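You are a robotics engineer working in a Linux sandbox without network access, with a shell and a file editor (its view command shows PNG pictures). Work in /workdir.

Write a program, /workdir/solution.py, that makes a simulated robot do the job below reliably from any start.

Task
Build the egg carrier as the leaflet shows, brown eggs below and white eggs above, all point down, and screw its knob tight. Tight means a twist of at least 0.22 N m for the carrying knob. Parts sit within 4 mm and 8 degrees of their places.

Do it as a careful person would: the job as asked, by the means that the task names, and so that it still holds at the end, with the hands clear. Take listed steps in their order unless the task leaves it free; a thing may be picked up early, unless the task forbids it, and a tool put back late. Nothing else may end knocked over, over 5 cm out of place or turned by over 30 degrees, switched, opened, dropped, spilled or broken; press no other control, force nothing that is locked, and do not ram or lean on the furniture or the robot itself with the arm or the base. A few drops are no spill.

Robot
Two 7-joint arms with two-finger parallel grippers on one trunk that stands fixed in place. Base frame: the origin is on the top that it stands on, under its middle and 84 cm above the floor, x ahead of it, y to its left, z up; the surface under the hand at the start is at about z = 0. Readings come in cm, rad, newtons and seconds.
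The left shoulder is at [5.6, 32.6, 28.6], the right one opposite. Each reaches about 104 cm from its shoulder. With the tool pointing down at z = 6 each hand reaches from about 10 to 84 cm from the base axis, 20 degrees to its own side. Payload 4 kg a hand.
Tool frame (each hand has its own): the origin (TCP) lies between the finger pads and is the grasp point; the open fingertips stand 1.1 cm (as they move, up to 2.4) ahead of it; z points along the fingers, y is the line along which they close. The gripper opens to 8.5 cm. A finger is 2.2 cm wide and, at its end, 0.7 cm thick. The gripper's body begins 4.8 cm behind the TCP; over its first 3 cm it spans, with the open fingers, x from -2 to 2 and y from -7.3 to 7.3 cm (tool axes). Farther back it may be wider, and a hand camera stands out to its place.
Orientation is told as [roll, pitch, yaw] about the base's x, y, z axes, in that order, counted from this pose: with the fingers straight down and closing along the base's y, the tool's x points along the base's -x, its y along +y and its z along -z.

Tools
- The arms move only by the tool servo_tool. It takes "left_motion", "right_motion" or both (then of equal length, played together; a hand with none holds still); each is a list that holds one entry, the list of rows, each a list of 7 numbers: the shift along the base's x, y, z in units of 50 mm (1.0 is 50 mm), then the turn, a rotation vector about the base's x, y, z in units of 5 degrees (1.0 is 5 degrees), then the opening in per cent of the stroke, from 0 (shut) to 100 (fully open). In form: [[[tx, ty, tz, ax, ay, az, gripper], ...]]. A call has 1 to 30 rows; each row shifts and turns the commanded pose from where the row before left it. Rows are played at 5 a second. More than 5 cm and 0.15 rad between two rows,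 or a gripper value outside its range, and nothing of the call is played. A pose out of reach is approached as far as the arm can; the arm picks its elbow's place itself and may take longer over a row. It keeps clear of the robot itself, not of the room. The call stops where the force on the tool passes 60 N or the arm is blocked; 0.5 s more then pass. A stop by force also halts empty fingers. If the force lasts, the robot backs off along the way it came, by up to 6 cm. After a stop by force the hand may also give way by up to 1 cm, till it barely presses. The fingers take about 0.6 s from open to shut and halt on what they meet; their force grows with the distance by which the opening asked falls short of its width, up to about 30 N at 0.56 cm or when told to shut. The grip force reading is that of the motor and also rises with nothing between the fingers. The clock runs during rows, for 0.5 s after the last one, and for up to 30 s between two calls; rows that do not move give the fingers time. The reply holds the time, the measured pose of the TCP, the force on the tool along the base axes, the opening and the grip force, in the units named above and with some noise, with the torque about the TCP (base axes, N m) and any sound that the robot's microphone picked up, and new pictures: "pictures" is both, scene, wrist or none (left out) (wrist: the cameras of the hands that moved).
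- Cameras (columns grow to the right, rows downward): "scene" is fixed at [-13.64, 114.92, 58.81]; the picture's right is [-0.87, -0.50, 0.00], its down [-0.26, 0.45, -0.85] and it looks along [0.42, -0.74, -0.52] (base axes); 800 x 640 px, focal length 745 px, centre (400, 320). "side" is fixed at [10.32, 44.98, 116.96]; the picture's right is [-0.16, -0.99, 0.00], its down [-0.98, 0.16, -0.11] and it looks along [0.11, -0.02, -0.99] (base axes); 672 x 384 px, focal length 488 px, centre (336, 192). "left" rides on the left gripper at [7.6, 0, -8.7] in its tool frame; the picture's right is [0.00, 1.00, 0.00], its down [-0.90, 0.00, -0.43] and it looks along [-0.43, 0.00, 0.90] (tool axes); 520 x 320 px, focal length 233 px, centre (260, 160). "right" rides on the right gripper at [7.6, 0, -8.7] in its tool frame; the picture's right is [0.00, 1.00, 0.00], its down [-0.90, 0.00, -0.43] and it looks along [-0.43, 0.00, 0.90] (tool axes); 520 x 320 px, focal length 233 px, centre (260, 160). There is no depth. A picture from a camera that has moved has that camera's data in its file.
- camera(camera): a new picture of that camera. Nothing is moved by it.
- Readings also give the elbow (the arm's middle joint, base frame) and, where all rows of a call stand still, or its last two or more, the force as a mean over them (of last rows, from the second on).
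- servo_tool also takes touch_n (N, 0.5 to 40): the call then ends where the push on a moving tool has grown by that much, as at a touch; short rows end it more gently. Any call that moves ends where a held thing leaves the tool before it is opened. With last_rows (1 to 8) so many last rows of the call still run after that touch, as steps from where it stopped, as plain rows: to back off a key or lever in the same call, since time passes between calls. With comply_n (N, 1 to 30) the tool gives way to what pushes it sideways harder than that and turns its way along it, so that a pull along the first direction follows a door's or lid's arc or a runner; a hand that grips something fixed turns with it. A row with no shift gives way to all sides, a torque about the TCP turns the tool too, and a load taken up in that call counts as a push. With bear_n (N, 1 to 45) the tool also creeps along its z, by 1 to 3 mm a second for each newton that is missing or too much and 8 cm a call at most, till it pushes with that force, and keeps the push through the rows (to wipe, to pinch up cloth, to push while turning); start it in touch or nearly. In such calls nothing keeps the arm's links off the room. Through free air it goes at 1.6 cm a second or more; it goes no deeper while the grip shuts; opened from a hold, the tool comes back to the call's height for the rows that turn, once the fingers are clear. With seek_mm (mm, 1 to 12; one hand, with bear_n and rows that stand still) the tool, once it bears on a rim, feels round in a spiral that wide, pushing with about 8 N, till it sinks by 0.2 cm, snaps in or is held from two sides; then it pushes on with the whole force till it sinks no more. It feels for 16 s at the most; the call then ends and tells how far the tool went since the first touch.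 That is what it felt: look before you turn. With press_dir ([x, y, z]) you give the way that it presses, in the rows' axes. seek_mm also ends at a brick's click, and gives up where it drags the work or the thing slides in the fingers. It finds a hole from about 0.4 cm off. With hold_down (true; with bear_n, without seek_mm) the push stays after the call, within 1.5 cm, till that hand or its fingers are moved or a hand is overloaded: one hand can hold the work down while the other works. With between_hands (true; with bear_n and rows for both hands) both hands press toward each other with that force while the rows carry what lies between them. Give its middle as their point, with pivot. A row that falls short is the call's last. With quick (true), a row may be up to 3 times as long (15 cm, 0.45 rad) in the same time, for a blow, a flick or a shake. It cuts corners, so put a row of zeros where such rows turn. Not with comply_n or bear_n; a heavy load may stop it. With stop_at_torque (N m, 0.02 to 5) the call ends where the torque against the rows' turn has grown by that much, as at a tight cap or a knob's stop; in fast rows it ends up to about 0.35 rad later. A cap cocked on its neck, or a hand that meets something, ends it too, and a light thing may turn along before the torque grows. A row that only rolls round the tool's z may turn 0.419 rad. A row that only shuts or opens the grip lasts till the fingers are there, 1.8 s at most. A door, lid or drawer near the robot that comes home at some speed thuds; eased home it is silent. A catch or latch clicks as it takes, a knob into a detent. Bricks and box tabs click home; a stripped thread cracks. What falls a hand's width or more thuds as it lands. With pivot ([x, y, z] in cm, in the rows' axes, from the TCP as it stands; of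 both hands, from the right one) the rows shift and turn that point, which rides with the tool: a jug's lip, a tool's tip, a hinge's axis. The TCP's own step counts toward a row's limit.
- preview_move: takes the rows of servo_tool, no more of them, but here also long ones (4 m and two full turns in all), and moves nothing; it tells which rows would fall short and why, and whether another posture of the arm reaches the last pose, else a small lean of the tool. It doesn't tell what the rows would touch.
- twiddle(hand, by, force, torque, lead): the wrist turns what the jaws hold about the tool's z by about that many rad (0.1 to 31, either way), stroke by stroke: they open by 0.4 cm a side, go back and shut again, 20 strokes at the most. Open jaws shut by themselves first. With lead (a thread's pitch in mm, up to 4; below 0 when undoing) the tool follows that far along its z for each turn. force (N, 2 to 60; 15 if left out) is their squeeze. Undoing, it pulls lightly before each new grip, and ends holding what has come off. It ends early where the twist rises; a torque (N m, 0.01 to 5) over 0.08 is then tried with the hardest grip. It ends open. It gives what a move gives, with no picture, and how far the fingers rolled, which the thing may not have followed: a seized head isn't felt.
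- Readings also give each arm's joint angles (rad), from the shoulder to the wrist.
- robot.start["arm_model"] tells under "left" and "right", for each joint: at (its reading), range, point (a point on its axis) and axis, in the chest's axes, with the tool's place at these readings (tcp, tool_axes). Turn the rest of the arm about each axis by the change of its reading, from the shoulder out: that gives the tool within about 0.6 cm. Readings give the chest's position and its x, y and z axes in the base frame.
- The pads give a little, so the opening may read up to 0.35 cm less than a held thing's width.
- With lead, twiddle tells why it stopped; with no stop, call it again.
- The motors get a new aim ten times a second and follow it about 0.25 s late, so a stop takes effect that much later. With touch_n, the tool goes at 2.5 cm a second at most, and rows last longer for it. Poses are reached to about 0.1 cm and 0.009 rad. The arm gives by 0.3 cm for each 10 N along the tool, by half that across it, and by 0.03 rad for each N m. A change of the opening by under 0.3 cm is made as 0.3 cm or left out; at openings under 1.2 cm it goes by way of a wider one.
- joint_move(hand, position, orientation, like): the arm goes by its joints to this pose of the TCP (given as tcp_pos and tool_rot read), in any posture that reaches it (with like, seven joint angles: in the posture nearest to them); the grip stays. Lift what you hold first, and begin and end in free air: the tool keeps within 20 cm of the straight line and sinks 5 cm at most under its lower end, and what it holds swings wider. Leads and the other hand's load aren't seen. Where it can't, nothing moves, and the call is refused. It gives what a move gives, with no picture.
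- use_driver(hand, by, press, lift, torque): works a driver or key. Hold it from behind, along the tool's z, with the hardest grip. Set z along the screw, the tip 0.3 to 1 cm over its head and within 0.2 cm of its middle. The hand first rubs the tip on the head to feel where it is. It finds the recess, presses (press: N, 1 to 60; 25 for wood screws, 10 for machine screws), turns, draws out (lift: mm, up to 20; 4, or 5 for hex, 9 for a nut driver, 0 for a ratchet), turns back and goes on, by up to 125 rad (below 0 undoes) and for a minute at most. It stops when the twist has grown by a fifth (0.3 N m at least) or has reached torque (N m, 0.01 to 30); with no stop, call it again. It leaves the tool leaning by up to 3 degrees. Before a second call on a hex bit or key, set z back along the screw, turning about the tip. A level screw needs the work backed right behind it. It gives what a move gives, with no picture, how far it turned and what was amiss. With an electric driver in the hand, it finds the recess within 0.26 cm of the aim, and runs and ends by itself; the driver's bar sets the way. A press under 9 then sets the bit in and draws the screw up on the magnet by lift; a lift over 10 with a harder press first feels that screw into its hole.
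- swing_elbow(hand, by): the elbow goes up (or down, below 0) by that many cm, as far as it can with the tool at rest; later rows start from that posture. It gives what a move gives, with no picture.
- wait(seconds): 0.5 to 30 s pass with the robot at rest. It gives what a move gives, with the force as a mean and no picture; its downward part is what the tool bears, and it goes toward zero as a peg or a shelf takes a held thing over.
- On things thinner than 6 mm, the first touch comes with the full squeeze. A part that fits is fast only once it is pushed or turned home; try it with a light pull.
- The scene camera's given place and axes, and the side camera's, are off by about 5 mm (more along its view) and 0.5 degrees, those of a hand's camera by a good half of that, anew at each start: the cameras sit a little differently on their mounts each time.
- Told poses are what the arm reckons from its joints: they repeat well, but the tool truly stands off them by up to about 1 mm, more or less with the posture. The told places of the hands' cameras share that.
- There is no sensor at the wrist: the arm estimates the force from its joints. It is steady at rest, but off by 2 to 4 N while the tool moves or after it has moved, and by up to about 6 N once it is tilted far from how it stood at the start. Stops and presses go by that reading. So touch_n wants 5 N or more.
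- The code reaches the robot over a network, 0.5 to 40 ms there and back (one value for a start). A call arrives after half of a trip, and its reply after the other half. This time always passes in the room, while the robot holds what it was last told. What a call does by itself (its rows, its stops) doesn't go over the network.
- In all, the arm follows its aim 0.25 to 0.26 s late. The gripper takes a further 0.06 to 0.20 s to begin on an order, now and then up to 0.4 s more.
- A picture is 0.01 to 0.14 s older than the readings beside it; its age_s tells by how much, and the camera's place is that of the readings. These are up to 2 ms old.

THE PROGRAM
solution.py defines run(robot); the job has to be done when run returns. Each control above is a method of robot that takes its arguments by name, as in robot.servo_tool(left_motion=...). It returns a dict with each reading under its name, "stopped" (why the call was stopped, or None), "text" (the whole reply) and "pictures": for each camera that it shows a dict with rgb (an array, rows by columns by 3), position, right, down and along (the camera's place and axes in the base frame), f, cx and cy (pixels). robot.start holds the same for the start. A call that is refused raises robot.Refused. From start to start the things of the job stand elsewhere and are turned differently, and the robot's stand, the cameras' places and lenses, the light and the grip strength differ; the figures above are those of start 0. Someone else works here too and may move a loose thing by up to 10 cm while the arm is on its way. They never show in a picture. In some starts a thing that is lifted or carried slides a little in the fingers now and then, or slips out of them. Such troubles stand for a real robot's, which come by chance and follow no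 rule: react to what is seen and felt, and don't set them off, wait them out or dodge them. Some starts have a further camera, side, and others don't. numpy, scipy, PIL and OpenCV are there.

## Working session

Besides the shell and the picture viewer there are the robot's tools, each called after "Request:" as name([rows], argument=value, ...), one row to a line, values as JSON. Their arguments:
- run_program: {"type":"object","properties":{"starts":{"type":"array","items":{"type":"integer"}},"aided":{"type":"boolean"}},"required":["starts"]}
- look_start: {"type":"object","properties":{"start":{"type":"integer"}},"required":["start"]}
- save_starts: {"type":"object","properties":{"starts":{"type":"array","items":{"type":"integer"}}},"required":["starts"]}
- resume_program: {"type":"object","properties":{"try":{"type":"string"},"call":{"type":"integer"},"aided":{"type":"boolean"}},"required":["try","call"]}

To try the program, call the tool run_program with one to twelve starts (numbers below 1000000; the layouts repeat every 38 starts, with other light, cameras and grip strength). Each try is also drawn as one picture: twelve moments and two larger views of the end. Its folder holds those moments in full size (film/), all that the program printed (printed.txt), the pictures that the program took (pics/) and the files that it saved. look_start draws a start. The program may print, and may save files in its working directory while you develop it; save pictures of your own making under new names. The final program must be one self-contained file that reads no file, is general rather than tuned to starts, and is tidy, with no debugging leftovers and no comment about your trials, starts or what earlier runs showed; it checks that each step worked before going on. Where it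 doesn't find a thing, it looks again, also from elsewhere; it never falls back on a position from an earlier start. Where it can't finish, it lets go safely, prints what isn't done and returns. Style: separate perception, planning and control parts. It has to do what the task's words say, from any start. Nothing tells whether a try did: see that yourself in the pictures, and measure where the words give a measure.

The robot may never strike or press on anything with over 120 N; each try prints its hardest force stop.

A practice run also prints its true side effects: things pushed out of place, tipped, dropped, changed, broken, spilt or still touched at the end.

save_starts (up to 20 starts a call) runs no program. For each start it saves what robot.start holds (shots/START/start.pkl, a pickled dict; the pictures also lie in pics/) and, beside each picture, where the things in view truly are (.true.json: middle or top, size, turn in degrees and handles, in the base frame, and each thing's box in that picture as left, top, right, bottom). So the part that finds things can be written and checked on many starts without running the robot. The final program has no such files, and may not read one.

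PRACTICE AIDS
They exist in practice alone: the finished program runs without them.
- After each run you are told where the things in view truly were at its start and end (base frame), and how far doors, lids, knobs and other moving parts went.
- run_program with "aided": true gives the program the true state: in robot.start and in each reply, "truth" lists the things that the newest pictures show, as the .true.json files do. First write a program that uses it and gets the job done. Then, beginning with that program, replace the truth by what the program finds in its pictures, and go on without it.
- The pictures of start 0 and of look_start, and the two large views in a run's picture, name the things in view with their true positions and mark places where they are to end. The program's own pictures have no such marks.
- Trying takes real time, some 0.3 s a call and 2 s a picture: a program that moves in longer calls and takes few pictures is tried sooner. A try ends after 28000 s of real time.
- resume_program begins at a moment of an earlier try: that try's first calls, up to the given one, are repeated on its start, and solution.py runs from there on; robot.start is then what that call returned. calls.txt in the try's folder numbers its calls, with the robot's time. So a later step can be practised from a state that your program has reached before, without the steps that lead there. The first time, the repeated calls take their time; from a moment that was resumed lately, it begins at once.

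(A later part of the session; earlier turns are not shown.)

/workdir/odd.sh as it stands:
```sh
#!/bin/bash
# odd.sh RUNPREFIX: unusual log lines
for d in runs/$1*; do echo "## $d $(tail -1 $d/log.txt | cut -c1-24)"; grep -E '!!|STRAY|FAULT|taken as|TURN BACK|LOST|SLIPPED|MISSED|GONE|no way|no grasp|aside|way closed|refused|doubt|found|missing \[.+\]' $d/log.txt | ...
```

Request:
run_program(starts=[329,333,306,330,325,331,336,341,307,311,314,317], aided=true)

```text
start 329: the program ran to its end; ended at 941 s after 526 calls; force stops 0; side effects: none; picture: runs/030_start329/film.png
truly, at the start (base frame, cm): short spacer middle [38.4, 35.8, 2.4], turned -17.0 degrees; egg plate middle [38.5, 16.5, 2.5], turned -90.0 degrees; brown egg middle [24.0, 76.8, 4.6], turned -90.0 degrees; brown egg middle [24.0, 70.8, 4.6], turned -90.0 degrees; brown egg middle [24.0, 64.8, 4.6], turned -90.0 degrees; brown egg middle [30.0, 76.8, 4.6], turned -90.0 degrees; brown egg middle [30.0, 70.8, 4.6], turned -90.0 degrees; brown egg middle [21.5, 31.3, 4.2], turned 7.0 degrees; long spacer middle [15.8, 41.6, 1.0], turned 90.0 degrees; egg plate middle [20.7, -5.6, 2.5], turned 133.0 degrees; white egg middle [36.0, 76.8, 4.6], turned -90.0 degrees; white egg middle [36.0, 70.8, 4.6], turned -90.0 degrees; white egg middle [36.0, 64.8, 4.6], turned -90.0 degrees; white egg middle [42.0, 76.8, 4.6], turned -90.0 degrees; white egg middle [42.0, 70.8, 4.6], turned -90.0 degrees; white egg middle [42.0, 64.8, 4.6], turned -90.0 degrees
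truly, at the end (base frame, cm): short spacer middle [27.0, 51.5, 3.6], turned 8.0 degrees; egg plate middle [27.0, 51.5, 5.7], turned -89.0 degrees; brown egg middle [22.3, 54.0, 6.1], turned 32.0 degrees; brown egg middle [26.8, 56.8, 6.0], turned 101.0 degrees; brown egg middle [31.5, 54.3, 6.1], turned -104.0 degrees; brown egg middle [31.6, 49.0, 6.0], turned 28.0 degrees; brown egg middle [27.1, 46.2, 6.0], turned 105.0 degrees; brown egg middle [22.4, 48.7, 6.0], turned 88.0 degrees; long spacer middle [15.8, 41.6, 1.0], turned 90.0 degrees; egg plate middle [27.0, 51.5, 12.1], turned -89.0 degrees; white egg middle [22.4, 54.1, 12.5], turned 122.0 degrees; white egg middle [26.9, 56.8, 12.5], turned -110.0 degrees; white egg middle [22.4, 48.8, 12.5], turned 101.0 degrees; white egg middle [31.6, 48.9, 12.4], turned -45.0 degrees; white egg middle [27.0, 46.2, 12.5], turned 27.0 degrees; white egg middle [31.5, 54.2, 12.5], turned -164.0 degrees
Traceback (most recent call last):
  File "solution.py", line 2581, in run
    job.build()
    ~~~~~~~~~^^
  File "solution.py", line 2431, in build
    self.place(self.world.next_on_post(kind))
    ~~~~~~~~~~^^^^^^^^^^^^^^^^^^^^^^^^^^^^^^^
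  File "solution.py", line 2503, in place
    if self._move_toward(goal) and self._confirm(goal):
       ~~~~~~~~~~~~~~~~~^^^^^^
  File "solution.py", line 2531, in _move_toward
    raise Stuck(f"no {goal.kind} can be reached")
<run_path>.Stuck: no long spacer can be reached
Not finished: no long spacer can be reached.  Still to be put in: long spacer, lid, knob.

start 333: the program ran to its end; ended at 1791 s after 970 calls; force stops 0; side effects: carrier egg00 broken; carrier egg14 broken; carrier egg15 broken; picture: runs/030_start333/film.png
truly, at the start (base frame, cm): short spacer middle [46.5, 16.0, 2.4], turned -120.0 degrees; egg plate middle [20.7, 2.3, 2.5], turned 109.0 degrees; brown egg middle [12.6, 28.8, 2.1], turned 76.0 degrees; brown egg middle [24.0, 50.8, 4.6], turned -90.0 degrees; brown egg middle [24.0, 44.8, 4.6], turned -90.0 degrees; brown egg middle [30.0, 56.8, 4.6], turned -90.0 degrees; brown egg middle [30.0, 50.8, 4.6], turned -90.0 degrees; brown egg middle [29.3, 17.8, 4.2], turned 79.0 degrees; long spacer middle [38.4, -2.2, 3.5], turned 52.0 degrees; egg plate middle [24.9, -22.3, 2.5], turned -27.0 degrees; white egg middle [36.0, 56.8, 4.6], turned -90.0 degrees; white egg middle [57.1, 54.3, 2.3], turned 170.0 degrees; white egg middle [36.0, 44.8, 4.6], turned -90.0 degrees; white egg middle [42.0, 56.8, 4.6], turned -90.0 degrees; white egg middle [42.0, 50.8, 4.6], turned -90.0 degrees; white egg middle [42.0, 44.8, 4.6], turned -90.0 degrees
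truly, at the end (base frame, cm): short spacer middle [27.0, 31.5, 3.6], turned 111.0 degrees; egg plate middle [27.0, 31.6, 5.7], turned 91.0 degrees; brown egg middle [1045.9, 885.0, -6086.7], turned -160.0 degrees; brown egg middle [22.5, 28.8, 6.1], turned 122.0 degrees; brown egg middle [22.4, 34.1, 6.0], turned -130.0 degrees; brown egg middle [31.6, 34.3, 6.1], turned -148.0 degrees; brown egg middle [31.7, 29.0, 6.1], turned 85.0 degrees; brown egg middle [27.0, 36.9, 6.0], turned 101.0 degrees; long spacer middle [38.4, -2.2, 3.5], turned 51.0 degrees; egg plate middle [24.9, -22.3, 2.5], turned -27.0 degrees; white egg middle [36.4, 56.8, 4.6], turned -91.0 degrees; white egg middle [57.1, 54.3, 2.3], turned 170.0 degrees; white egg middle [36.3, 44.8, 4.6], turned -90.0 degrees; white egg middle [42.4, 56.8, 4.6], turned -90.0 degrees; white egg middle [2045.2, 884.4, -6081.2], turned -92.0 degrees; white egg middle [2145.1, 884.6, -6081.2], turned -91.0 degrees
At 280 s, the left upper arm leant on something, up to 45 N.
At 280 s, heard: crash, crash.
At 310 s, heard: crash.
A brown egg has left the fingers.
A brown egg has left the fingers.
At 1565 s, the left forearm leant on something, up to 56 N.
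Traceback (most recent call last):
  File "solution.py", line 2581, in run
    job.build()
    ~~~~~~~~~^^
  File "solution.py", line 2427, in build
    self.fill_plate(kind)
    ~~~~~~~~~~~~~~~^^^^^^
  File "solution.py", line 2458, in fill_plate
    self.place(goal)
    ~~~~~~~~~~^^^^^^
  File "solution.py", line 2503, in place
    if self._move_toward(goal) and self._confirm(goal):
       ~~~~~~~~~~~~~~~~~^^^^^^
  File "solution.py", line 2526, in _move_toward
    raise Stuck(f"a {goal.kind} wasn't found")
<run_path>.Stuck: a brown egg wasn't found
Not finished: a brown egg wasn't found.  Still to be put in: brown egg, long spacer, plate, white egg, white egg, white egg, white egg, white egg, white egg, long spacer, lid, knob.

start 306: the program ran to its end; ended at 1706 s after 865 calls; force stops 0; side effects: none; picture: runs/030_start306/film.png
truly, at the start (base frame, cm): short spacer middle [41.4, -11.1, 2.4], turned -47.0 degrees; egg plate middle [27.5, -3.6, 2.5], turned -145.0 degrees; brown egg middle [24.0, 46.8, 4.6], turned -90.0 degrees; brown egg middle [24.0, 40.8, 4.6], turned -90.0 degrees; brown egg middle [24.0, 34.8, 4.6], turned -90.0 degrees; brown egg middle [30.0, 46.8, 4.6], turned -90.0 degrees; brown egg middle [30.0, 40.8, 4.6], turned -90.0 degrees; brown egg middle [30.0, 34.8, 4.6], turned -90.0 degrees; long spacer middle [38.0, -21.8, 3.5], turned -103.0 degrees; egg plate middle [28.3, -37.5, 2.4], turned 98.0 degrees; white egg middle [36.0, 46.8, 4.6], turned -90.0 degrees; white egg middle [36.0, 40.8, 4.6], turned -90.0 degrees; white egg middle [36.0, 34.8, 4.6], turned -90.0 degrees; white egg middle [42.0, 46.8, 4.6], turned -90.0 degrees; white egg middle [59.3, 43.0, 2.3], turned 127.0 degrees;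 white egg middle [42.0, 34.8, 4.6], turned -90.0 degrees
truly, at the end (base frame, cm): short spacer middle [27.0, 21.6, 3.6], turned 24.0 degrees; egg plate middle [27.1, 21.5, 5.7], turned -90.0 degrees; brown egg middle [22.5, 18.8, 6.1], turned 166.0 degrees; brown egg middle [27.0, 26.8, 6.1], turned -117.0 degrees; brown egg middle [22.5, 24.1, 6.0], turned -19.0 degrees; brown egg middle [31.6, 24.2, 6.0], turned -49.0 degrees; brown egg middle [27.1, 16.2, 6.0], turned 57.0 degrees; brown egg middle [31.7, 18.8, 6.0], turned 94.0 degrees; long spacer middle [27.0, 21.5, 15.3], turned 31.0 degrees; egg plate middle [27.0, 21.5, 12.1], turned -90.0 degrees; white egg middle [27.1, 16.2, 12.5], turned 18.0 degrees; white egg middle [27.0, 26.8, 12.4], turned 57.0 degrees; white egg middle [22.4, 24.1, 12.4], turned -111.0 degrees; white egg middle [22.5, 18.8, 12.4], turned 43.0 degrees; white egg middle [31.6, 24.2, 12.4], turned 132.0 degrees; white egg middle [31.7, 18.9, 12.4], turned -86.0 degrees
A white egg has left the fingers.
A white egg has left the fingers.

start 330: the program ran to its end; ended at 1206 s after 595 calls; force stops 0; side effects: none; picture: runs/030_start330/film.png
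truly, at the start (base frame, cm): short spacer middle [40.1, 44.2, 2.4], turned -15.0 degrees; egg plate middle [38.5, 26.5, 2.5], turned -90.0 degrees; brown egg middle [24.0, 86.8, 4.6], turned -90.0 degrees; brown egg middle [24.0, 80.8, 4.6], turned -90.0 degrees; brown egg middle [24.0, 74.8, 4.6], turned -90.0 degrees; brown egg middle [30.0, 86.8, 4.6], turned -90.0 degrees; brown egg middle [26.2, 49.4, 4.2], turned 29.0 degrees; brown egg middle [30.0, 74.8, 4.6], turned -90.0 degrees; long spacer middle [31.0, 40.9, 3.5], turned -110.0 degrees; egg plate middle [17.7, 11.9, 2.5], turned -178.0 degrees; white egg middle [36.0, 86.8, 4.6], turned -90.0 degrees; white egg middle [36.0, 80.8, 4.6], turned -90.0 degrees; white egg middle [35.9, 49.5, 4.2], turned 159.0 degrees; white egg middle [42.0, 86.8, 4.6], turned -90.0 degrees; white egg middle [42.0, 80.8, 4.6], turned -90.0 degrees; white egg middle [42.0, 74.8, 4.6], turned -90.0 degrees
truly, at the end (base frame, cm): short spacer middle [27.1, 61.5, 3.6], turned -152.0 degrees; egg plate middle [27.1, 61.5, 5.7], turned -30.0 degrees; brown egg middle [22.5, 58.9, 6.0], turned 176.0 degrees; brown egg middle [31.7, 58.9, 6.1], turned -119.0 degrees; brown egg middle [27.1, 56.2, 6.0], turned 101.0 degrees; brown egg middle [31.7, 64.2, 6.0], turned 176.0 degrees; brown egg middle [27.1, 66.8, 6.0], turned 124.0 degrees; brown egg middle [22.5, 64.1, 6.0], turned -154.0 degrees; long spacer middle [27.1, 61.5, 8.9], turned -92.0 degrees; egg plate middle [27.1, 61.4, 12.1], turned -31.0 degrees; white egg middle [22.5, 58.9, 12.4], turned -136.0 degrees; white egg middle [22.5, 64.2, 12.5], turned -140.0 degrees; white egg middle [27.2, 66.7, 12.4], turned 123.0 degrees; white egg middle [31.7, 64.0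, 12.4], turned 175.0 degrees; white egg middle [31.6, 58.7, 12.4], turned -20.0 degrees; white egg middle [27.0, 56.1, 12.5], turned 24.0 degrees

start 325: the program ran to its end; ended at 1322 s after 656 calls; force stops 0; side effects: none; picture: runs/030_start325/film.png
truly, at the start (base frame, cm): short spacer middle [22.7, 49.7, 2.4], turned -84.0 degrees; egg plate middle [38.5, 36.5, 2.5], turned -90.0 degrees; brown egg middle [24.0, 96.8, 4.6], turned -90.0 degrees; brown egg middle [24.0, 90.8, 4.6], turned -90.0 degrees; brown egg middle [21.1, 61.0, 4.2], turned -150.0 degrees; brown egg middle [30.0, 96.8, 4.6], turned -90.0 degrees; brown egg middle [30.0, 90.8, 4.6], turned -90.0 degrees; brown egg middle [30.0, 84.8, 4.6], turned -90.0 degrees; long spacer middle [32.5, 47.3, 3.5], turned -51.0 degrees; egg plate middle [24.5, 16.1, 2.5], turned 0.0 degrees; white egg middle [36.0, 96.8, 4.6], turned -90.0 degrees; white egg middle [36.0, 90.8, 4.6], turned -90.0 degrees; white egg middle [36.0, 84.8, 4.6], turned -90.0 degrees; white egg middle [42.0, 96.8, 4.6], turned -90.0 degrees; white egg middle [42.0, 90.8, 4.6], turned -90.0 degrees; white egg middle [32.4, 59.3, 4.2], turned 111.0 degrees
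truly, at the end (base frame, cm): short spacer middle [27.0, 71.5, 3.6], turned -42.0 degrees; egg plate middle [27.0, 71.5, 5.7], turned -30.0 degrees; brown egg middle [22.4, 68.9, 6.0], turned 176.0 degrees; brown egg middle [27.0, 76.8, 6.0], turned -11.0 degrees; brown egg middle [22.4, 74.2, 6.0], turned -154.0 degrees; brown egg middle [31.6, 74.2, 6.0], turned 154.0 degrees; brown egg middle [27.0, 66.2, 6.0], turned -11.0 degrees; brown egg middle [31.6, 68.9, 6.1], turned 42.0 degrees; long spacer middle [27.0, 71.6, 8.9], turned -14.0 degrees; egg plate middle [27.0, 71.5, 12.1], turned 89.0 degrees; white egg middle [27.0, 76.8, 12.4], turned -102.0 degrees; white egg middle [22.3, 68.9, 12.5], turned -43.0 degrees; white egg middle [31.5, 68.8, 12.4], turned 48.0 degrees; white egg middle [26.9, 66.2, 12.4], turned -101.0 degrees; white egg middle [31.6, 74.2, 12.4], turned 157.0 degrees; white egg middle [22.4, 74.2, 12.4], turned 139.0 degrees
A white egg has left the fingers.
A long spacer has left the fingers.
A lid has left the fingers.

start 331: the program ran to its end; ended at 1338 s after 680 calls; force stops 0; side effects: none; picture: runs/030_start331/film.png
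truly, at the start (base frame, cm): short spacer middle [45.8, 43.6, 2.4], turned -7.0 degrees; egg plate middle [22.8, 32.1, 2.5], turned 38.0 degrees; brown egg middle [24.0, 76.8, 4.6], turned -90.0 degrees; brown egg middle [24.0, 70.8, 4.6], turned -90.0 degrees; brown egg middle [12.6, 69.8, 2.2], turned 94.0 degrees; brown egg middle [30.0, 76.8, 4.6], turned -90.0 degrees; brown egg middle [7.2, 80.6, 2.3], turned -140.0 degrees; brown egg middle [11.7, 57.5, 2.1], turned 44.0 degrees; long spacer middle [39.6, 11.3, 3.5], turned 2.0 degrees; egg plate middle [22.0, 0.1, 2.5], turned -19.0 degrees; white egg middle [36.0, 76.8, 4.6], turned -90.0 degrees; white egg middle [36.0, 70.8, 4.6], turned -90.0 degrees; white egg middle [36.0, 64.8, 4.6], turned -90.0 degrees; white egg middle [42.0, 76.8, 4.6], turned -90.0 degrees; white egg middle [42.0, 70.8, 4.6], turned -90.0 degrees; white egg middle [42.0, 64.8, 4.6], turned -90.0 degrees
truly, at the end (base frame, cm): short spacer middle [27.0, 51.4, 3.6], turned -17.0 degrees; egg plate middle [27.0, 51.4, 5.7], turned 91.0 degrees; brown egg middle [26.9, 56.7, 6.0], turned 125.0 degrees; brown egg middle [22.5, 48.7, 6.0], turned -160.0 degrees; brown egg middle [22.4, 54.0, 6.0], turned -130.0 degrees; brown egg middle [31.6, 54.2, 6.1], turned -170.0 degrees; brown egg middle [31.7, 48.9, 6.0], turned -108.0 degrees; brown egg middle [27.1, 46.1, 6.0], turned 58.0 degrees; long spacer middle [27.0, 51.4, 15.3], turned 138.0 degrees; egg plate middle [27.1, 51.5, 12.1], turned 30.0 degrees; white egg middle [22.5, 54.1, 12.5], turned 122.0 degrees; white egg middle [27.1, 56.7, 12.4], turned -102.0 degrees; white egg middle [22.5, 48.8, 12.4], turned 173.0 degrees; white egg middle [31.7, 48.8, 12.4],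 turned -42.0 degrees; white egg middle [27.0, 46.2, 12.4], turned 11.0 degrees; white egg middle [31.7, 54.1, 12.4], turned 176.0 degrees

start 336: the program ran to its end; ended at 1202 s after 600 calls; force stops 0; side effects: none; picture: runs/030_start336/film.png
truly, at the start (base frame, cm): short spacer middle [45.3, 19.2, 2.4], turned 88.0 degrees; egg plate middle [26.3, 12.7, 2.5], turned 5.0 degrees; brown egg middle [24.0, 66.8, 4.6], turned -90.0 degrees; brown egg middle [25.4, 29.1, 4.2], turned -43.0 degrees; brown egg middle [24.0, 54.8, 4.6], turned -90.0 degrees; brown egg middle [30.0, 66.8, 4.6], turned -90.0 degrees; brown egg middle [30.0, 60.8, 4.6], turned -90.0 degrees; brown egg middle [30.0, 54.8, 4.6], turned -90.0 degrees; long spacer middle [14.7, 26.1, 1.0], turned -80.0 degrees; egg plate middle [25.6, -17.7, 2.4], turned 10.0 degrees; white egg middle [36.0, 66.8, 4.6], turned -90.0 degrees; white egg middle [36.0, 60.8, 4.6], turned -90.0 degrees; white egg middle [36.0, 54.8, 4.6], turned -90.0 degrees; white egg middle [42.0, 66.8, 4.6], turned -90.0 degrees; white egg middle [40.7, 28.8, 4.2], turned 114.0 degrees; white egg middle [42.0, 54.8, 4.6], turned -90.0 degrees
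truly, at the end (base frame, cm): short spacer middle [27.1, 41.5, 3.6], turned -28.0 degrees; egg plate middle [27.0, 41.5, 5.7], turned 149.0 degrees; brown egg middle [22.5, 44.3, 6.1], turned 33.0 degrees; brown egg middle [22.4, 39.0, 6.0], turned -5.0 degrees; brown egg middle [27.1, 46.8, 6.0], turned -80.0 degrees; brown egg middle [31.6, 38.7, 6.0], turned 25.0 degrees; brown egg middle [26.9, 36.2, 6.0], turned 100.0 degrees; brown egg middle [31.7, 44.1, 6.1], turned -135.0 degrees; long spacer middle [27.0, 41.6, 15.3], turned -143.0 degrees; egg plate middle [27.0, 41.5, 12.1], turned 29.0 degrees; white egg middle [22.5, 44.2, 12.4], turned 116.0 degrees; white egg middle [27.1, 46.8, 12.4], turned -102.0 degrees; white egg middle [31.6, 44.1, 12.5], turned -134.0 degrees; white egg middle [31.6, 38.8, 12.5], turned -38.0 degrees; white egg middle [22.4, 38.9, 12.4], turned 175.0 degrees; white egg middle [26.9, 36.2, 12.4], turned 33.0 degrees

start 341: the program ran to its end; ended at 1339 s after 688 calls; force stops 0; side effects: none; picture: runs/030_start341/film.png
truly, at the start (base frame, cm): short spacer middle [27.9, 34.6, 2.4], turned -47.0 degrees; egg plate middle [38.5, 16.5, 2.5], turned -90.0 degrees; brown egg middle [24.0, 76.8, 4.6], turned -90.0 degrees; brown egg middle [24.0, 70.8, 4.6], turned -90.0 degrees; brown egg middle [24.0, 64.8, 4.6], turned -90.0 degrees; brown egg middle [30.0, 76.8, 4.6], turned -90.0 degrees; brown egg middle [9.0, 64.8, 2.3], turned -135.0 degrees; brown egg middle [30.0, 64.8, 4.6], turned -90.0 degrees; long spacer middle [23.6, 26.5, 3.5], turned 40.0 degrees; egg plate middle [29.3, -7.2, 2.5], turned -90.0 degrees; white egg middle [36.0, 76.8, 4.6], turned -90.0 degrees; white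 egg middle [36.0, 70.8, 4.6], turned -90.0 degrees; white egg middle [36.0, 64.8, 4.6], turned -90.0 degrees; white egg middle [42.0, 76.8, 4.6], turned -90.0 degrees; white egg middle [42.0, 70.8, 4.6], turned -90.0 degrees; white egg middle [42.0, 64.8, 4.6], turned -90.0 degrees
truly, at the end (base frame, cm): short spacer middle [27.0, 51.4, 3.6], turned 23.0 degrees; egg plate middle [27.1, 51.4, 5.7], turned -31.0 degrees; brown egg middle [26.9, 46.1, 6.0], turned 56.0 degrees; brown egg middle [27.2, 56.7, 6.0], turned -76.0 degrees; brown egg middle [22.4, 48.9, 6.0], turned -140.0 degrees; brown egg middle [22.5, 54.2, 6.1], turned 121.0 degrees; brown egg middle [31.6, 48.7, 6.1], turned 130.0 degrees; brown egg middle [31.7, 54.0, 6.1], turned -133.0 degrees; long spacer middle [27.1, 51.5, 8.9], turned 65.0 degrees; egg plate middle [27.1, 51.5, 12.1], turned -92.0 degrees; white egg middle [22.6, 54.3, 12.4], turned 115.0 degrees; white egg middle [27.2, 56.8, 12.5], turned -111.0 degrees; white egg middle [22.4, 49.0, 12.4], turned 153.0 degrees; white egg middle [31.6, 48.7, 12.5], turned -6.0 degrees; white egg middle [26.9, 46.2, 12.5], turned 20.0 degrees; white egg middle [31.8, 54.0, 12.5], turned -172.0 degrees
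A white egg has left the fingers.

start 307: the program ran to its end; ended at 1449 s after 746 calls; force stops 0; side effects: none; picture: runs/030_start307/film.png
truly, at the start (base frame, cm): short spacer middle [39.1, 57.5, 2.4], turned 162.0 degrees; egg plate middle [36.7, 43.8, 2.5], turned 9.0 degrees; brown egg middle [24.0, 96.8, 4.6], turned -90.0 degrees; brown egg middle [24.0, 90.8, 4.6], turned -90.0 degrees; brown egg middle [43.3, 74.6, 4.2], turned 68.0 degrees; brown egg middle [30.0, 96.8, 4.6], turned -90.0 degrees; brown egg middle [30.0, 90.8, 4.6], turned -90.0 degrees; brown egg middle [20.0, 58.8, 4.2], turned -164.0 degrees; long spacer middle [29.0, 61.3, 3.5], turned -60.0 degrees; egg plate middle [18.8, 17.3, 2.5], turned -92.0 degrees; white egg middle [36.0, 96.8, 4.6], turned -90.0 degrees; white egg middle [36.0, 90.8, 4.6], turned -90.0 degrees; white egg middle [36.0, 84.8, 4.6], turned -90.0 degrees; white egg middle [47.2, 67.5, 4.2], turned -8.0 degrees; white egg middle [42.0, 90.8, 4.6], turned -90.0 degrees; white egg middle [53.8, 95.8, 2.2], turned 63.0 degrees
truly, at the end (base frame, cm): short spacer middle [27.1, 71.5, 3.6], turned -170.0 degrees; egg plate middle [27.0, 71.5, 5.7], turned 31.0 degrees; brown egg middle [22.5, 68.8, 6.1], turned -123.0 degrees; brown egg middle [27.1, 66.2, 6.1], turned 162.0 degrees; brown egg middle [31.7, 69.0, 6.1], turned 131.0 degrees; brown egg middle [31.6, 74.3, 6.0], turned 177.0 degrees; brown egg middle [27.0, 76.8, 6.0], turned 102.0 degrees; brown egg middle [22.4, 74.1, 6.1], turned -160.0 degrees; long spacer middle [27.0, 71.5, 8.9], turned -61.0 degrees; egg plate middle [27.0, 71.5, 12.1], turned -150.0 degrees; white egg middle [27.1, 76.8, 12.5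], turned -137.0 degrees; white egg middle [22.5, 74.2, 12.5], turned -139.0 degrees; white egg middle [31.6, 74.1, 12.4], turned -116.0 degrees; white egg middle [22.4, 68.9, 12.4], turned 86.0 degrees; white egg middle [31.6, 68.8, 12.4], turned -41.0 degrees; white egg middle [27.0, 66.2, 12.4], turned 146.0 degrees

start 311: the program ran to its end; ended at 1410 s after 700 calls; force stops 0; side effects: none; picture: runs/030_start311/film.png
truly, at the start (base frame, cm): short spacer middle [19.1, 24.3, 2.4], turned -29.0 degrees; egg plate middle [38.5, 16.5, 2.5], turned -90.0 degrees; brown egg middle [24.0, 76.8, 4.6], turned -90.0 degrees; brown egg middle [24.0, 70.8, 4.6], turned -90.0 degrees; brown egg middle [24.0, 64.8, 4.6], turned -90.0 degrees; brown egg middle [30.0, 76.8, 4.6], turned -90.0 degrees; brown egg middle [30.0, 70.8, 4.6], turned -90.0 degrees; brown egg middle [12.4, 72.1, 2.2], turned 104.0 degrees; long spacer middle [20.1, 11.6, 3.5], turned -24.0 degrees; egg plate middle [27.2, -6.6, 2.5], turned -86.0 degrees; white egg middle [36.0, 76.8, 4.6], turned -90.0 degrees; white egg middle [36.0, 70.8, 4.6], turned -90.0 degrees; white egg middle [36.0, 64.8, 4.6], turned -90.0 degrees; white egg middle [42.0, 76.8, 4.6], turned -90.0 degrees; white egg middle [42.0, 70.8, 4.6], turned -90.0 degrees; white egg middle [53.6, 67.5, 2.3], turned 118.0 degrees
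truly, at the end (base frame, cm): short spacer middle [27.0, 51.5, 3.6], turned 131.0 degrees; egg plate middle [27.0, 51.5, 5.7], turned 149.0 degrees; brown egg middle [27.0, 46.2, 6.0], turned 77.0 degrees; brown egg middle [27.1, 56.8, 6.1], turned -87.0 degrees; brown egg middle [22.4, 48.9, 6.0], turned -72.0 degrees; brown egg middle [22.5, 54.2, 6.0], turned -151.0 degrees; brown egg middle [31.7, 54.1, 6.0], turned 131.0 degrees; long spacer middle [27.0, 51.5, 15.3], turned -110.0 degrees; egg plate middle [27.0, 51.5, 12.1], turned -30.0 degrees; white egg middle [27.0, 46.2, 12.4], turned 56.0 degrees; white egg middle [31.6, 54.2, 12.5], turned 148.0 degrees; white egg middle [22.4, 48.9, 12.4], turned 155.0 degrees; white egg middle [22.5, 54.2, 12.5], turned 151.0 degrees; white egg middle [27.1, 56.8, 12.5], turned -159.0 degrees; white egg middle [31.6, 48.8, 12.4], turned 93.0 degrees; long spacer middle [27.0, 51.5, 8.9], turned 62.0 degrees

start 314: the program ran to its end; ended at 1636 s after 856 calls; force stops 0; side effects: none; picture: runs/030_start314/film.png
truly, at the start (base frame, cm): short spacer middle [15.9, 16.7, 1.0], turned -93.0 degrees; egg plate middle [38.5, -3.5, 2.5], turned -90.0 degrees; brown egg middle [24.0, 56.8, 4.6], turned -90.0 degrees; brown egg middle [24.0, 50.8, 4.6], turned -90.0 degrees; brown egg middle [24.0, 44.8, 4.6], turned -90.0 degrees; brown egg middle [30.0, 56.8, 4.6], turned -90.0 degrees; brown egg middle [30.0, 50.8, 4.6], turned -90.0 degrees; brown egg middle [28.3, 18.5, 4.2], turned 72.0 degrees; long spacer middle [50.0, 20.2, 2.3], turned -173.0 degrees; egg plate middle [26.8, -24.2, 2.5], turned 88.0 degrees; white egg middle [36.0, 56.8, 4.6], turned -90.0 degrees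; white egg middle [36.0, 50.8, 4.6], turned -90.0 degrees; white egg middle [36.0, 44.8, 4.6], turned -90.0 degrees; white egg middle [42.0, 56.8, 4.6], turned -90.0 degrees; white egg middle [42.0, 50.8, 4.6], turned -90.0 degrees; white egg middle [42.0, 44.8, 4.6], turned -90.0 degrees
truly, at the end (base frame, cm): short spacer middle [27.0, 31.5, 3.6], turned 78.0 degrees; egg plate middle [27.0, 31.5, 5.7], turned -30.0 degrees; brown egg middle [27.1, 36.8, 6.0], turned -101.0 degrees; brown egg middle [22.4, 28.8, 6.1], turned 104.0 degrees; brown egg middle [22.5, 34.2, 6.0], turned 26.0 degrees; brown egg middle [31.6, 34.1, 6.1], turned -150.0 degrees; brown egg middle [31.6, 28.8, 6.0], turned 93.0 degrees; brown egg middle [27.0, 26.2, 6.0], turned 168.0 degrees; long spacer middle [27.0, 31.5, 15.3], turned 128.0 degrees; egg plate middle [27.1, 31.5, 12.1], turned -91.0 degrees; white egg middle [27.1, 36.8, 12.4], turned 123.0 degrees; white egg middle [22.4, 28.9, 12.4], turned 63.0 degrees; white egg middle [22.5, 34.2, 12.5], turned -127.0 degrees; white egg middle [27.0, 26.2, 12.4], turned -12.0 degrees; white egg middle [31.7, 34.1, 12.4], turned -162.0 degrees; white egg middle [31.6, 28.8, 12.4], turned 48.0 degrees
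A brown egg has left the fingers.
A white egg has left the fingers.
A knob has left the fingers.

start 317: the program ran to its end; ended at 1903 s after 1094 calls; force stops 0; side effects: none; picture: runs/030_start317/film.png
truly, at the start (base frame, cm): short spacer middle [46.3, 23.6, 2.4], turned -17.0 degrees; egg plate middle [28.8, 21.6, 2.5], turned 96.0 degrees; brown egg middle [24.0, 76.8, 4.6], turned -90.0 degrees; brown egg middle [24.0, 70.8, 4.6], turned -90.0 degrees; brown egg middle [24.0, 64.8, 4.6], turned -90.0 degrees; brown egg middle [30.0, 76.8, 4.6], turned -90.0 degrees; brown egg middle [30.0, 70.8, 4.6], turned -90.0 degrees; brown egg middle [30.0, 64.8, 4.6], turned -90.0 degrees; long spacer middle [47.7, 2.0, 3.5], turned -42.0 degrees; egg plate middle [25.9, -5.5, 2.5], turned -168.0 degrees; white egg middle [36.0, 76.8, 4.6], turned -90.0 degrees; white egg middle [36.0, 70.8, 4.6], turned -90.0 degrees; white egg middle [24.0, 35.6, 4.2], turned -168.0 degrees; white egg middle [42.0, 76.8, 4.6], turned -90.0 degrees; white egg middle [38.3, 39.3, 4.2], turned 118.0 degrees; white egg middle [46.3, 37.6, 4.2], turned 12.0 degrees
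truly, at the end (base frame, cm): short spacer middle [27.0, 51.4, 3.6], turned -122.0 degrees; egg plate middle [27.0, 51.4, 5.7], turned -30.0 degrees; brown egg middle [22.5, 54.1, 6.1], turned 15.0 degrees; brown egg middle [27.0, 46.1, 6.0], turned 102.0 degrees; brown egg middle [22.4, 48.8, 6.0], turned -72.0 degrees; brown egg middle [31.6, 48.8, 6.0], turned 31.0 degrees; brown egg middle [27.1, 56.7, 6.1], turned -179.0 degrees; brown egg middle [31.6, 54.1, 6.1], turned -111.0 degrees; long spacer middle [27.0, 51.4, 15.3], turned -67.0 degrees; egg plate middle [27.0, 51.4, 12.1], turned -90.0 degrees; white egg middle [27.0, 46.1, 12.5], turned 72.0 degrees; white egg middle [27.0, 56.7, 12.5], turned -110.0 degrees; white egg middle [31.6, 48.8, 12.5], turned 57.0 degrees; white egg middle [22.5, 54.1, 12.5], turned 135.0 degrees; white egg middle [22.4, 48.8, 12.4], turned 176.0 degrees; white egg middle [31.6, 54.1, 12.4], turned 1.0 degrees
A plate has left the fingers.
A white egg has left the fingers.
At 1257 s, heard: thud.
A knob has left the fingers.
A knob has left the fingers.
Traceback (most recent call last):
  File "solution.py", line 2581, in run
    job.build()
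    ~~~~~~~~~^^
  File "solution.py", line 2429, in build
    self.screw_on()
    ~~~~~~~~~~~~~^^
  File "solution.py", line 2483, in screw_on
    self.place(knob)
    ~~~~~~~~~~^^^^^^
  File "solution.py", line 2503, in place
    if self._move_toward(goal) and self._confirm(goal):
       ~~~~~~~~~~~~~~~~~^^^^^^
  File "solution.py", line 2526, in _move_toward
    raise Stuck(f"a {goal.kind} wasn't found")
<run_path>.Stuck: a knob wasn't found
Not finished: a knob wasn't found.  Still to be put in: knob.
```

```bash
cd /workdir && ls runs | tail -15 && ./odd.sh 030_start329
```

```text
028_start340
028_start341
029_start324
030_start306
030_start307
030_start311
030_start314
030_start317
030_start325
030_start329
030_start330
030_start331
030_start333
030_start336
030_start341
## runs/030_start329 [524 p99 t921 c178 m369]
[62 p10 t108 c60 m231] mount [-0.02 -0.01  0.4   0.14 -0.13 -0.04] missing ['brown egg']
[104 p18 t208 c69 m231] found None ['brown egg [23.88 76.87  4.57] lean 0.1 (err [-0.12  0.07 -0.03] true 0)'] missing []
[155 p29 t308 c97 m369]   taken as seen
[357 p67 t652 c142 m369]   taken as seen
```

```bash
cd /workdir && ./odd.sh 030_start333; wc -l src/*.py
```

```text
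## runs/030_start333 [967 p159 t1780 c283 m36
[129 p18 t267 c80 m361]     refused [-0.38  1.41 -1.52  2.23  0.6   1.58  1.65] [-0.48  1.61 -1.66  2.25  0.66  1.66  1.53]
[130 p18 t273 c80 m361]   no way 5 [-0.45  1.44 -1.52  2.24  0.62  1.56  1.68] [-0.48  1.61 -1.66  2.25  0.66  1.66  1.53]
[132 p18 t276 c81 m361]     refused [-0.48  1.57 -1.64  2.22  0.65  1.65  1.55] [-0.48  1.61 -1.66  2.25  0.66  1.66  1.53]
[135 p19 t280 c81 m361]   !!TEXT the left upper arm leant on something, up to 45 N heard: crash, crash
[149 p20 t310 c86 m361]   !!TEXT heard: crash
[150 p20 t311 c86 m361]   SLIPPED [28.65 -3.51 22.91] 3.64
[150 p20 t311 c86 m361]   LOST [28.65 -3.51 22.91]
[166 p23 t337 c88 m361]   GONE white egg [42.06 50.95  4.63] lean 0.2 0.15
[166 p23 t337 c89 m361] found 13.0 [] missing ['white egg', 'brown egg']
[186 p26 t372 c93 m361] found 22.0 [] missing ['white egg', 'brown egg']
[225 p34 t440 c106 m361] doubt white egg [41.99 50.66  4.59] lean 0.0 0.34
[242 p37 t473 c109 m361] found None [] missing ['white egg', 'brown egg']
    69 src/a_head.py
    28 src/a_log.py
   349 src/b_parts.py
   182 src/c_robot.py
   314 src/d1_outline.py
   192 src/d2_find.py
   138 src/d3_track.py
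   209 src/e1_space.py
   263 src/e2_grasp.py
   159 src/f_arm.py
   254 src/g_rig.py
   217 src/h_hand.py
   186 src/i_job.py
  2560 total
```

```bash
cd /workdir && ./odd.sh 030_start317
```

```text
## runs/030_start317 [1092 p187 t1892 c262 m3
[99 p17 t204 c73 m371]   SLIPPED [29.2  22.51 10.23] 0.0
[99 p17 t204 c73 m371]   LOST [29.2  22.51 10.23]
[119 p20 t234 c75 m371] found 13.0 ['plate [28.66 21.61  2.5 ] lean 0.0 yaw 41.0 (err [ 0.06 -0.09  0.  ] true 0 yaw 41.0)'] missing []
[136 p23 t264 c77 m371]   taken as seen
[348 p61 t608 c105 m371]   taken as seen
[373 p65 t651 c109 m371]   SLIPPED [24.32 34.89 12.53] 3.56
[373 p65 t651 c109 m371]   LOST [24.32 34.89 12.53]
[395 p68 t688 c111 m371] found 13.0 ['white egg [19.49 33.16  3.69] lean 112.2 (err [-0.11 -0.14 -0.01] true 114)'] missing []
[644 p113 t1104 c166 m371]   taken as seen
[728 p126 t1257 c190 m371]   !!TEXT heard: thud
[728 p126 t1257 c190 m371]   SLIPPED [30.88 20.49 14.86] 0.0
[728 p126 t1257 c190 m371]   LOST [30.88 20.49 14.86]
```

```bash
cd /workdir && cat src/i_job.py
```

```text
# =============================================================================
# The job
# =============================================================================

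class Job:
    """Goes through the leaflet's steps, and checks each before the next."""

    ATTEMPTS = 10

    def __init__(self, robot):
        self.rig = Rig(robot)
        self.scout = Scout(self.rig)
        self.handler = Handler(self.rig, self.scout)

    @property
    def world(self):
        return self.rig.world

    def build(self):
        if RESUME: restore(self)  # DEV
        else:  # DEV
            self.scout.survey()  # DEV
        #KEEP self.scout.survey()
        for kind, _ in groupby(BILL):
            if RESUME and resumed_past(self, kind): continue  # DEV
            if kind == "plate":
                self.clear_way()
            if kind.endswith("egg"):
                self.fill_plate(kind)
            elif kind == "knob":
                self.screw_on()
            else:
                self.place(self.world.next_on_post(kind))
        self.rig.look_round(self.world.built[-3:], 26, 2)  # DEV
        for part in self.world.built: as_built(part, self.rig.views, self.rig.room(part))  # DEV
        self.rig.rest(self.rig.arm)

    def clear_way(self):
        """Moves the loose parts that the growing carrier would shut in to the open, while they can be reached."""
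        world = self.world
        for part in [part for part in world.loose if length(part.p - world.stand.p) < 20]:
            later = self.rig.planner(part, world.full_carrier())
            if part in world.loose and not later.in_place():
                log('== CLEAR WAY', tell(part))  # DEV
                try:
                    self._carry(part, min(later.stages(), key=lambda stage: stage.lean))
                except Lost as loss:
                    log('  LOST', loss.place)  # DEV
                    self.handler.withdraw()
                    self.scout.find(BILL, loss.place)

    def fill_plate(self, kind):
        """Puts an egg in each hole of the uppermost plate, till all of them are seen to sit well."""
        world, plate = self.world, self.world.tier()[0]
        order = self.rig.planner(Part(kind, plate.p)).hole_order(plate)
        for rounds_left in (3, 2, 1, 0):
            for hole in order:
                goal = Part(kind, plate.holes()[hole] + EGG_SEAT * UP)
                if all(length(part.p - goal.p) > 2 for part in world.built):
                    self.place(goal)
            for egg, seen in self.scout.inspect_tier():
                log('  FAULT', egg.p, seen and tell(seen))  # DEV
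                world.forget(egg)
                if seen and rounds_left and self.rig.planner(seen).transfer(egg)[0]:
                    world.loose.append(seen)
                elif seen:
                    print(f"A {kind} seems to sit askew, and can't be set right.")
                    world.built.append(egg)
            if len(world.tier()) == 1 + len(order):
                if abs(plate.hole_turn) < (2.0 if rounds_left else 4.0):
                    return
                self._turn_back(world.tier())
        raise Stuck(f"the {kind}s don't all sit well")

    def _turn_back(self, tier):
        log('== TURN BACK', tier[0].hole_turn)  # DEV
        with suppress(Lost):
            self.handler.turn_back(tier)
        self.handler.withdraw()
        self.world.built += [egg for egg in tier if egg not in self.world.built]

    def screw_on(self):
        """Stands the knob on the post's thread, and turns it down till it is tight on its seat."""
        knob = self.world.next_on_post("knob").shifted(KNOB_THREAD * UP)
        self.place(knob)
        for _ in range(3):
            try:
                if self.handler.tighten(knob) and self._confirm(self.world.next_on_post("knob")):
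                    return
                break
            except Lost:
                log('  LOST knob')  # DEV
                self.handler.withdraw()
                self.world.forget(knob)
                if not self._confirm(knob):
                    self.place(knob)
        self.world.forget(knob)
        raise Stuck("the knob isn't tight on its seat")

    def place(self, goal):
        """Gets a part into its place in the carrier, whatever happens to it on the way."""
        for _ in range(self.ATTEMPTS):
            log('== PLACE', goal.kind, goal.p); checkpoint(self)  # DEV
            try:
                if self._move_toward(goal) and self._confirm(goal):
                    return
            except Lost as loss:
                log('  LOST', loss.place)  # DEV
                self.handler.withdraw()
                if length((loss.place - goal.p)[:2]) < 4 and self.world.missing(goal.kind) and self._confirm(goal):
                    return
                self.scout.find(BILL, loss.place)
        raise Stuck(f"a {goal.kind} couldn't be put in its place")

    def _candidates(self, goal):
        """The loose parts that could go to the goal: one that is there already, then those that stand
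        upright, the ones outside the tray first."""
        world = self.world
        return sorted((part for part in world.loose if part.kind == goal.kind),
                      key=lambda part: (length(part.p - goal.p) > 2, part.lean > 15,
                                        world.floor(part.p) > MAT_TOP, length(part.p - goal.p)))

    def _move_toward(self, goal):
        """Takes a part to the goal, or to a stage on its way there.  Tells whether it went to the goal."""
        if not self._candidates(goal):
            self.scout.find([goal.kind])
        if not self._candidates(goal):
            raise Stuck(f"a {goal.kind} wasn't found")
        for part in self._candidates(goal):
            target = self._carry(part, goal)
            if target:
                return target is goal
        raise Stuck(f"no {goal.kind} can be reached")

    def _carry(self, part, goal):
        """Takes this part toward the goal.  Returns the pose in which it was set down; None if it can't be reached."""
        if part.lean > 3 and not self.world.over_plate(part):
            self.scout.examine(part)
        grasps, target = self.rig.planner(part).transfer(goal)
        log('  take', tell(part), len(grasps), 'to', 'goal' if target is goal else tell(target))  # DEV
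        if not self.handler.pick(part, grasps):
            return None
        if not any(self.handler.put(target) for _ in range(2)):
            target = self.handler.put_aside()
            goal.take_pose(goal.shifted(self.scout.recheck_stand()))
        if not self.world.in_carrier(target):
            self.world.loose.append(target)
            if target.lean <= 3:
                self.scout.examine(target)
        return target

    def _confirm(self, goal):
        """Looks whether the part is in its place, from other sides too if need be, and counts it in if
        so.  A plate's turn and its eggs' lean are judged later, when it is full."""
        rig, room = self.rig, self.rig.room()
        for look in (lambda: [rig.snap()], lambda: rig.look_round([goal], 16 + goal.shape.radius, 2) or rig.views):
            seen = as_built(goal, look(), room)
            if seen and abs(seen.p[2] - goal.p[2]) < (0.7 if goal.is_egg else 0.33):
                if goal.kind != "lid" or sits_well(seen, goal, 0.7):
                    self.world.built.append(goal)
                    return True
        if seen:
            self.world.loose.append(seen)
        else:
            self.scout.find([goal.kind], goal.p)
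        return False

    def give_up(self, reason):
        """Lets go of what the hand holds, clears the work, and tells what is left to do."""
        rig, handler = self.rig, self.handler
        for step in (handler.withdraw, lambda: rig.arm.held and handler.put_aside(), lambda: rig.rest(rig.arm)):
            with suppress(Lost, rig.robot.Refused):
                if self.world:
                    step()
        left = BILL[len(self.world.built):] if self.world else BILL
        print(f"Not finished: {reason}.  Still to be put in: {', '.join(left)}.")


def run(robot):
    if RESUME: robot.start.setdefault('arm_model', RESUME['arm_model']); robot.start.setdefault('chest position', RESUME['chest']); [robot.start.setdefault(k, v) for k, v in RESUME['readings'].items()]  # DEV
    job = Job(robot)
    try:
        job.build()
    except Exception as reason:     # whatever ends the work, the hand has to let go safely
        import traceback; traceback.print_exc()  # DEV
        job.give_up(reason)
```

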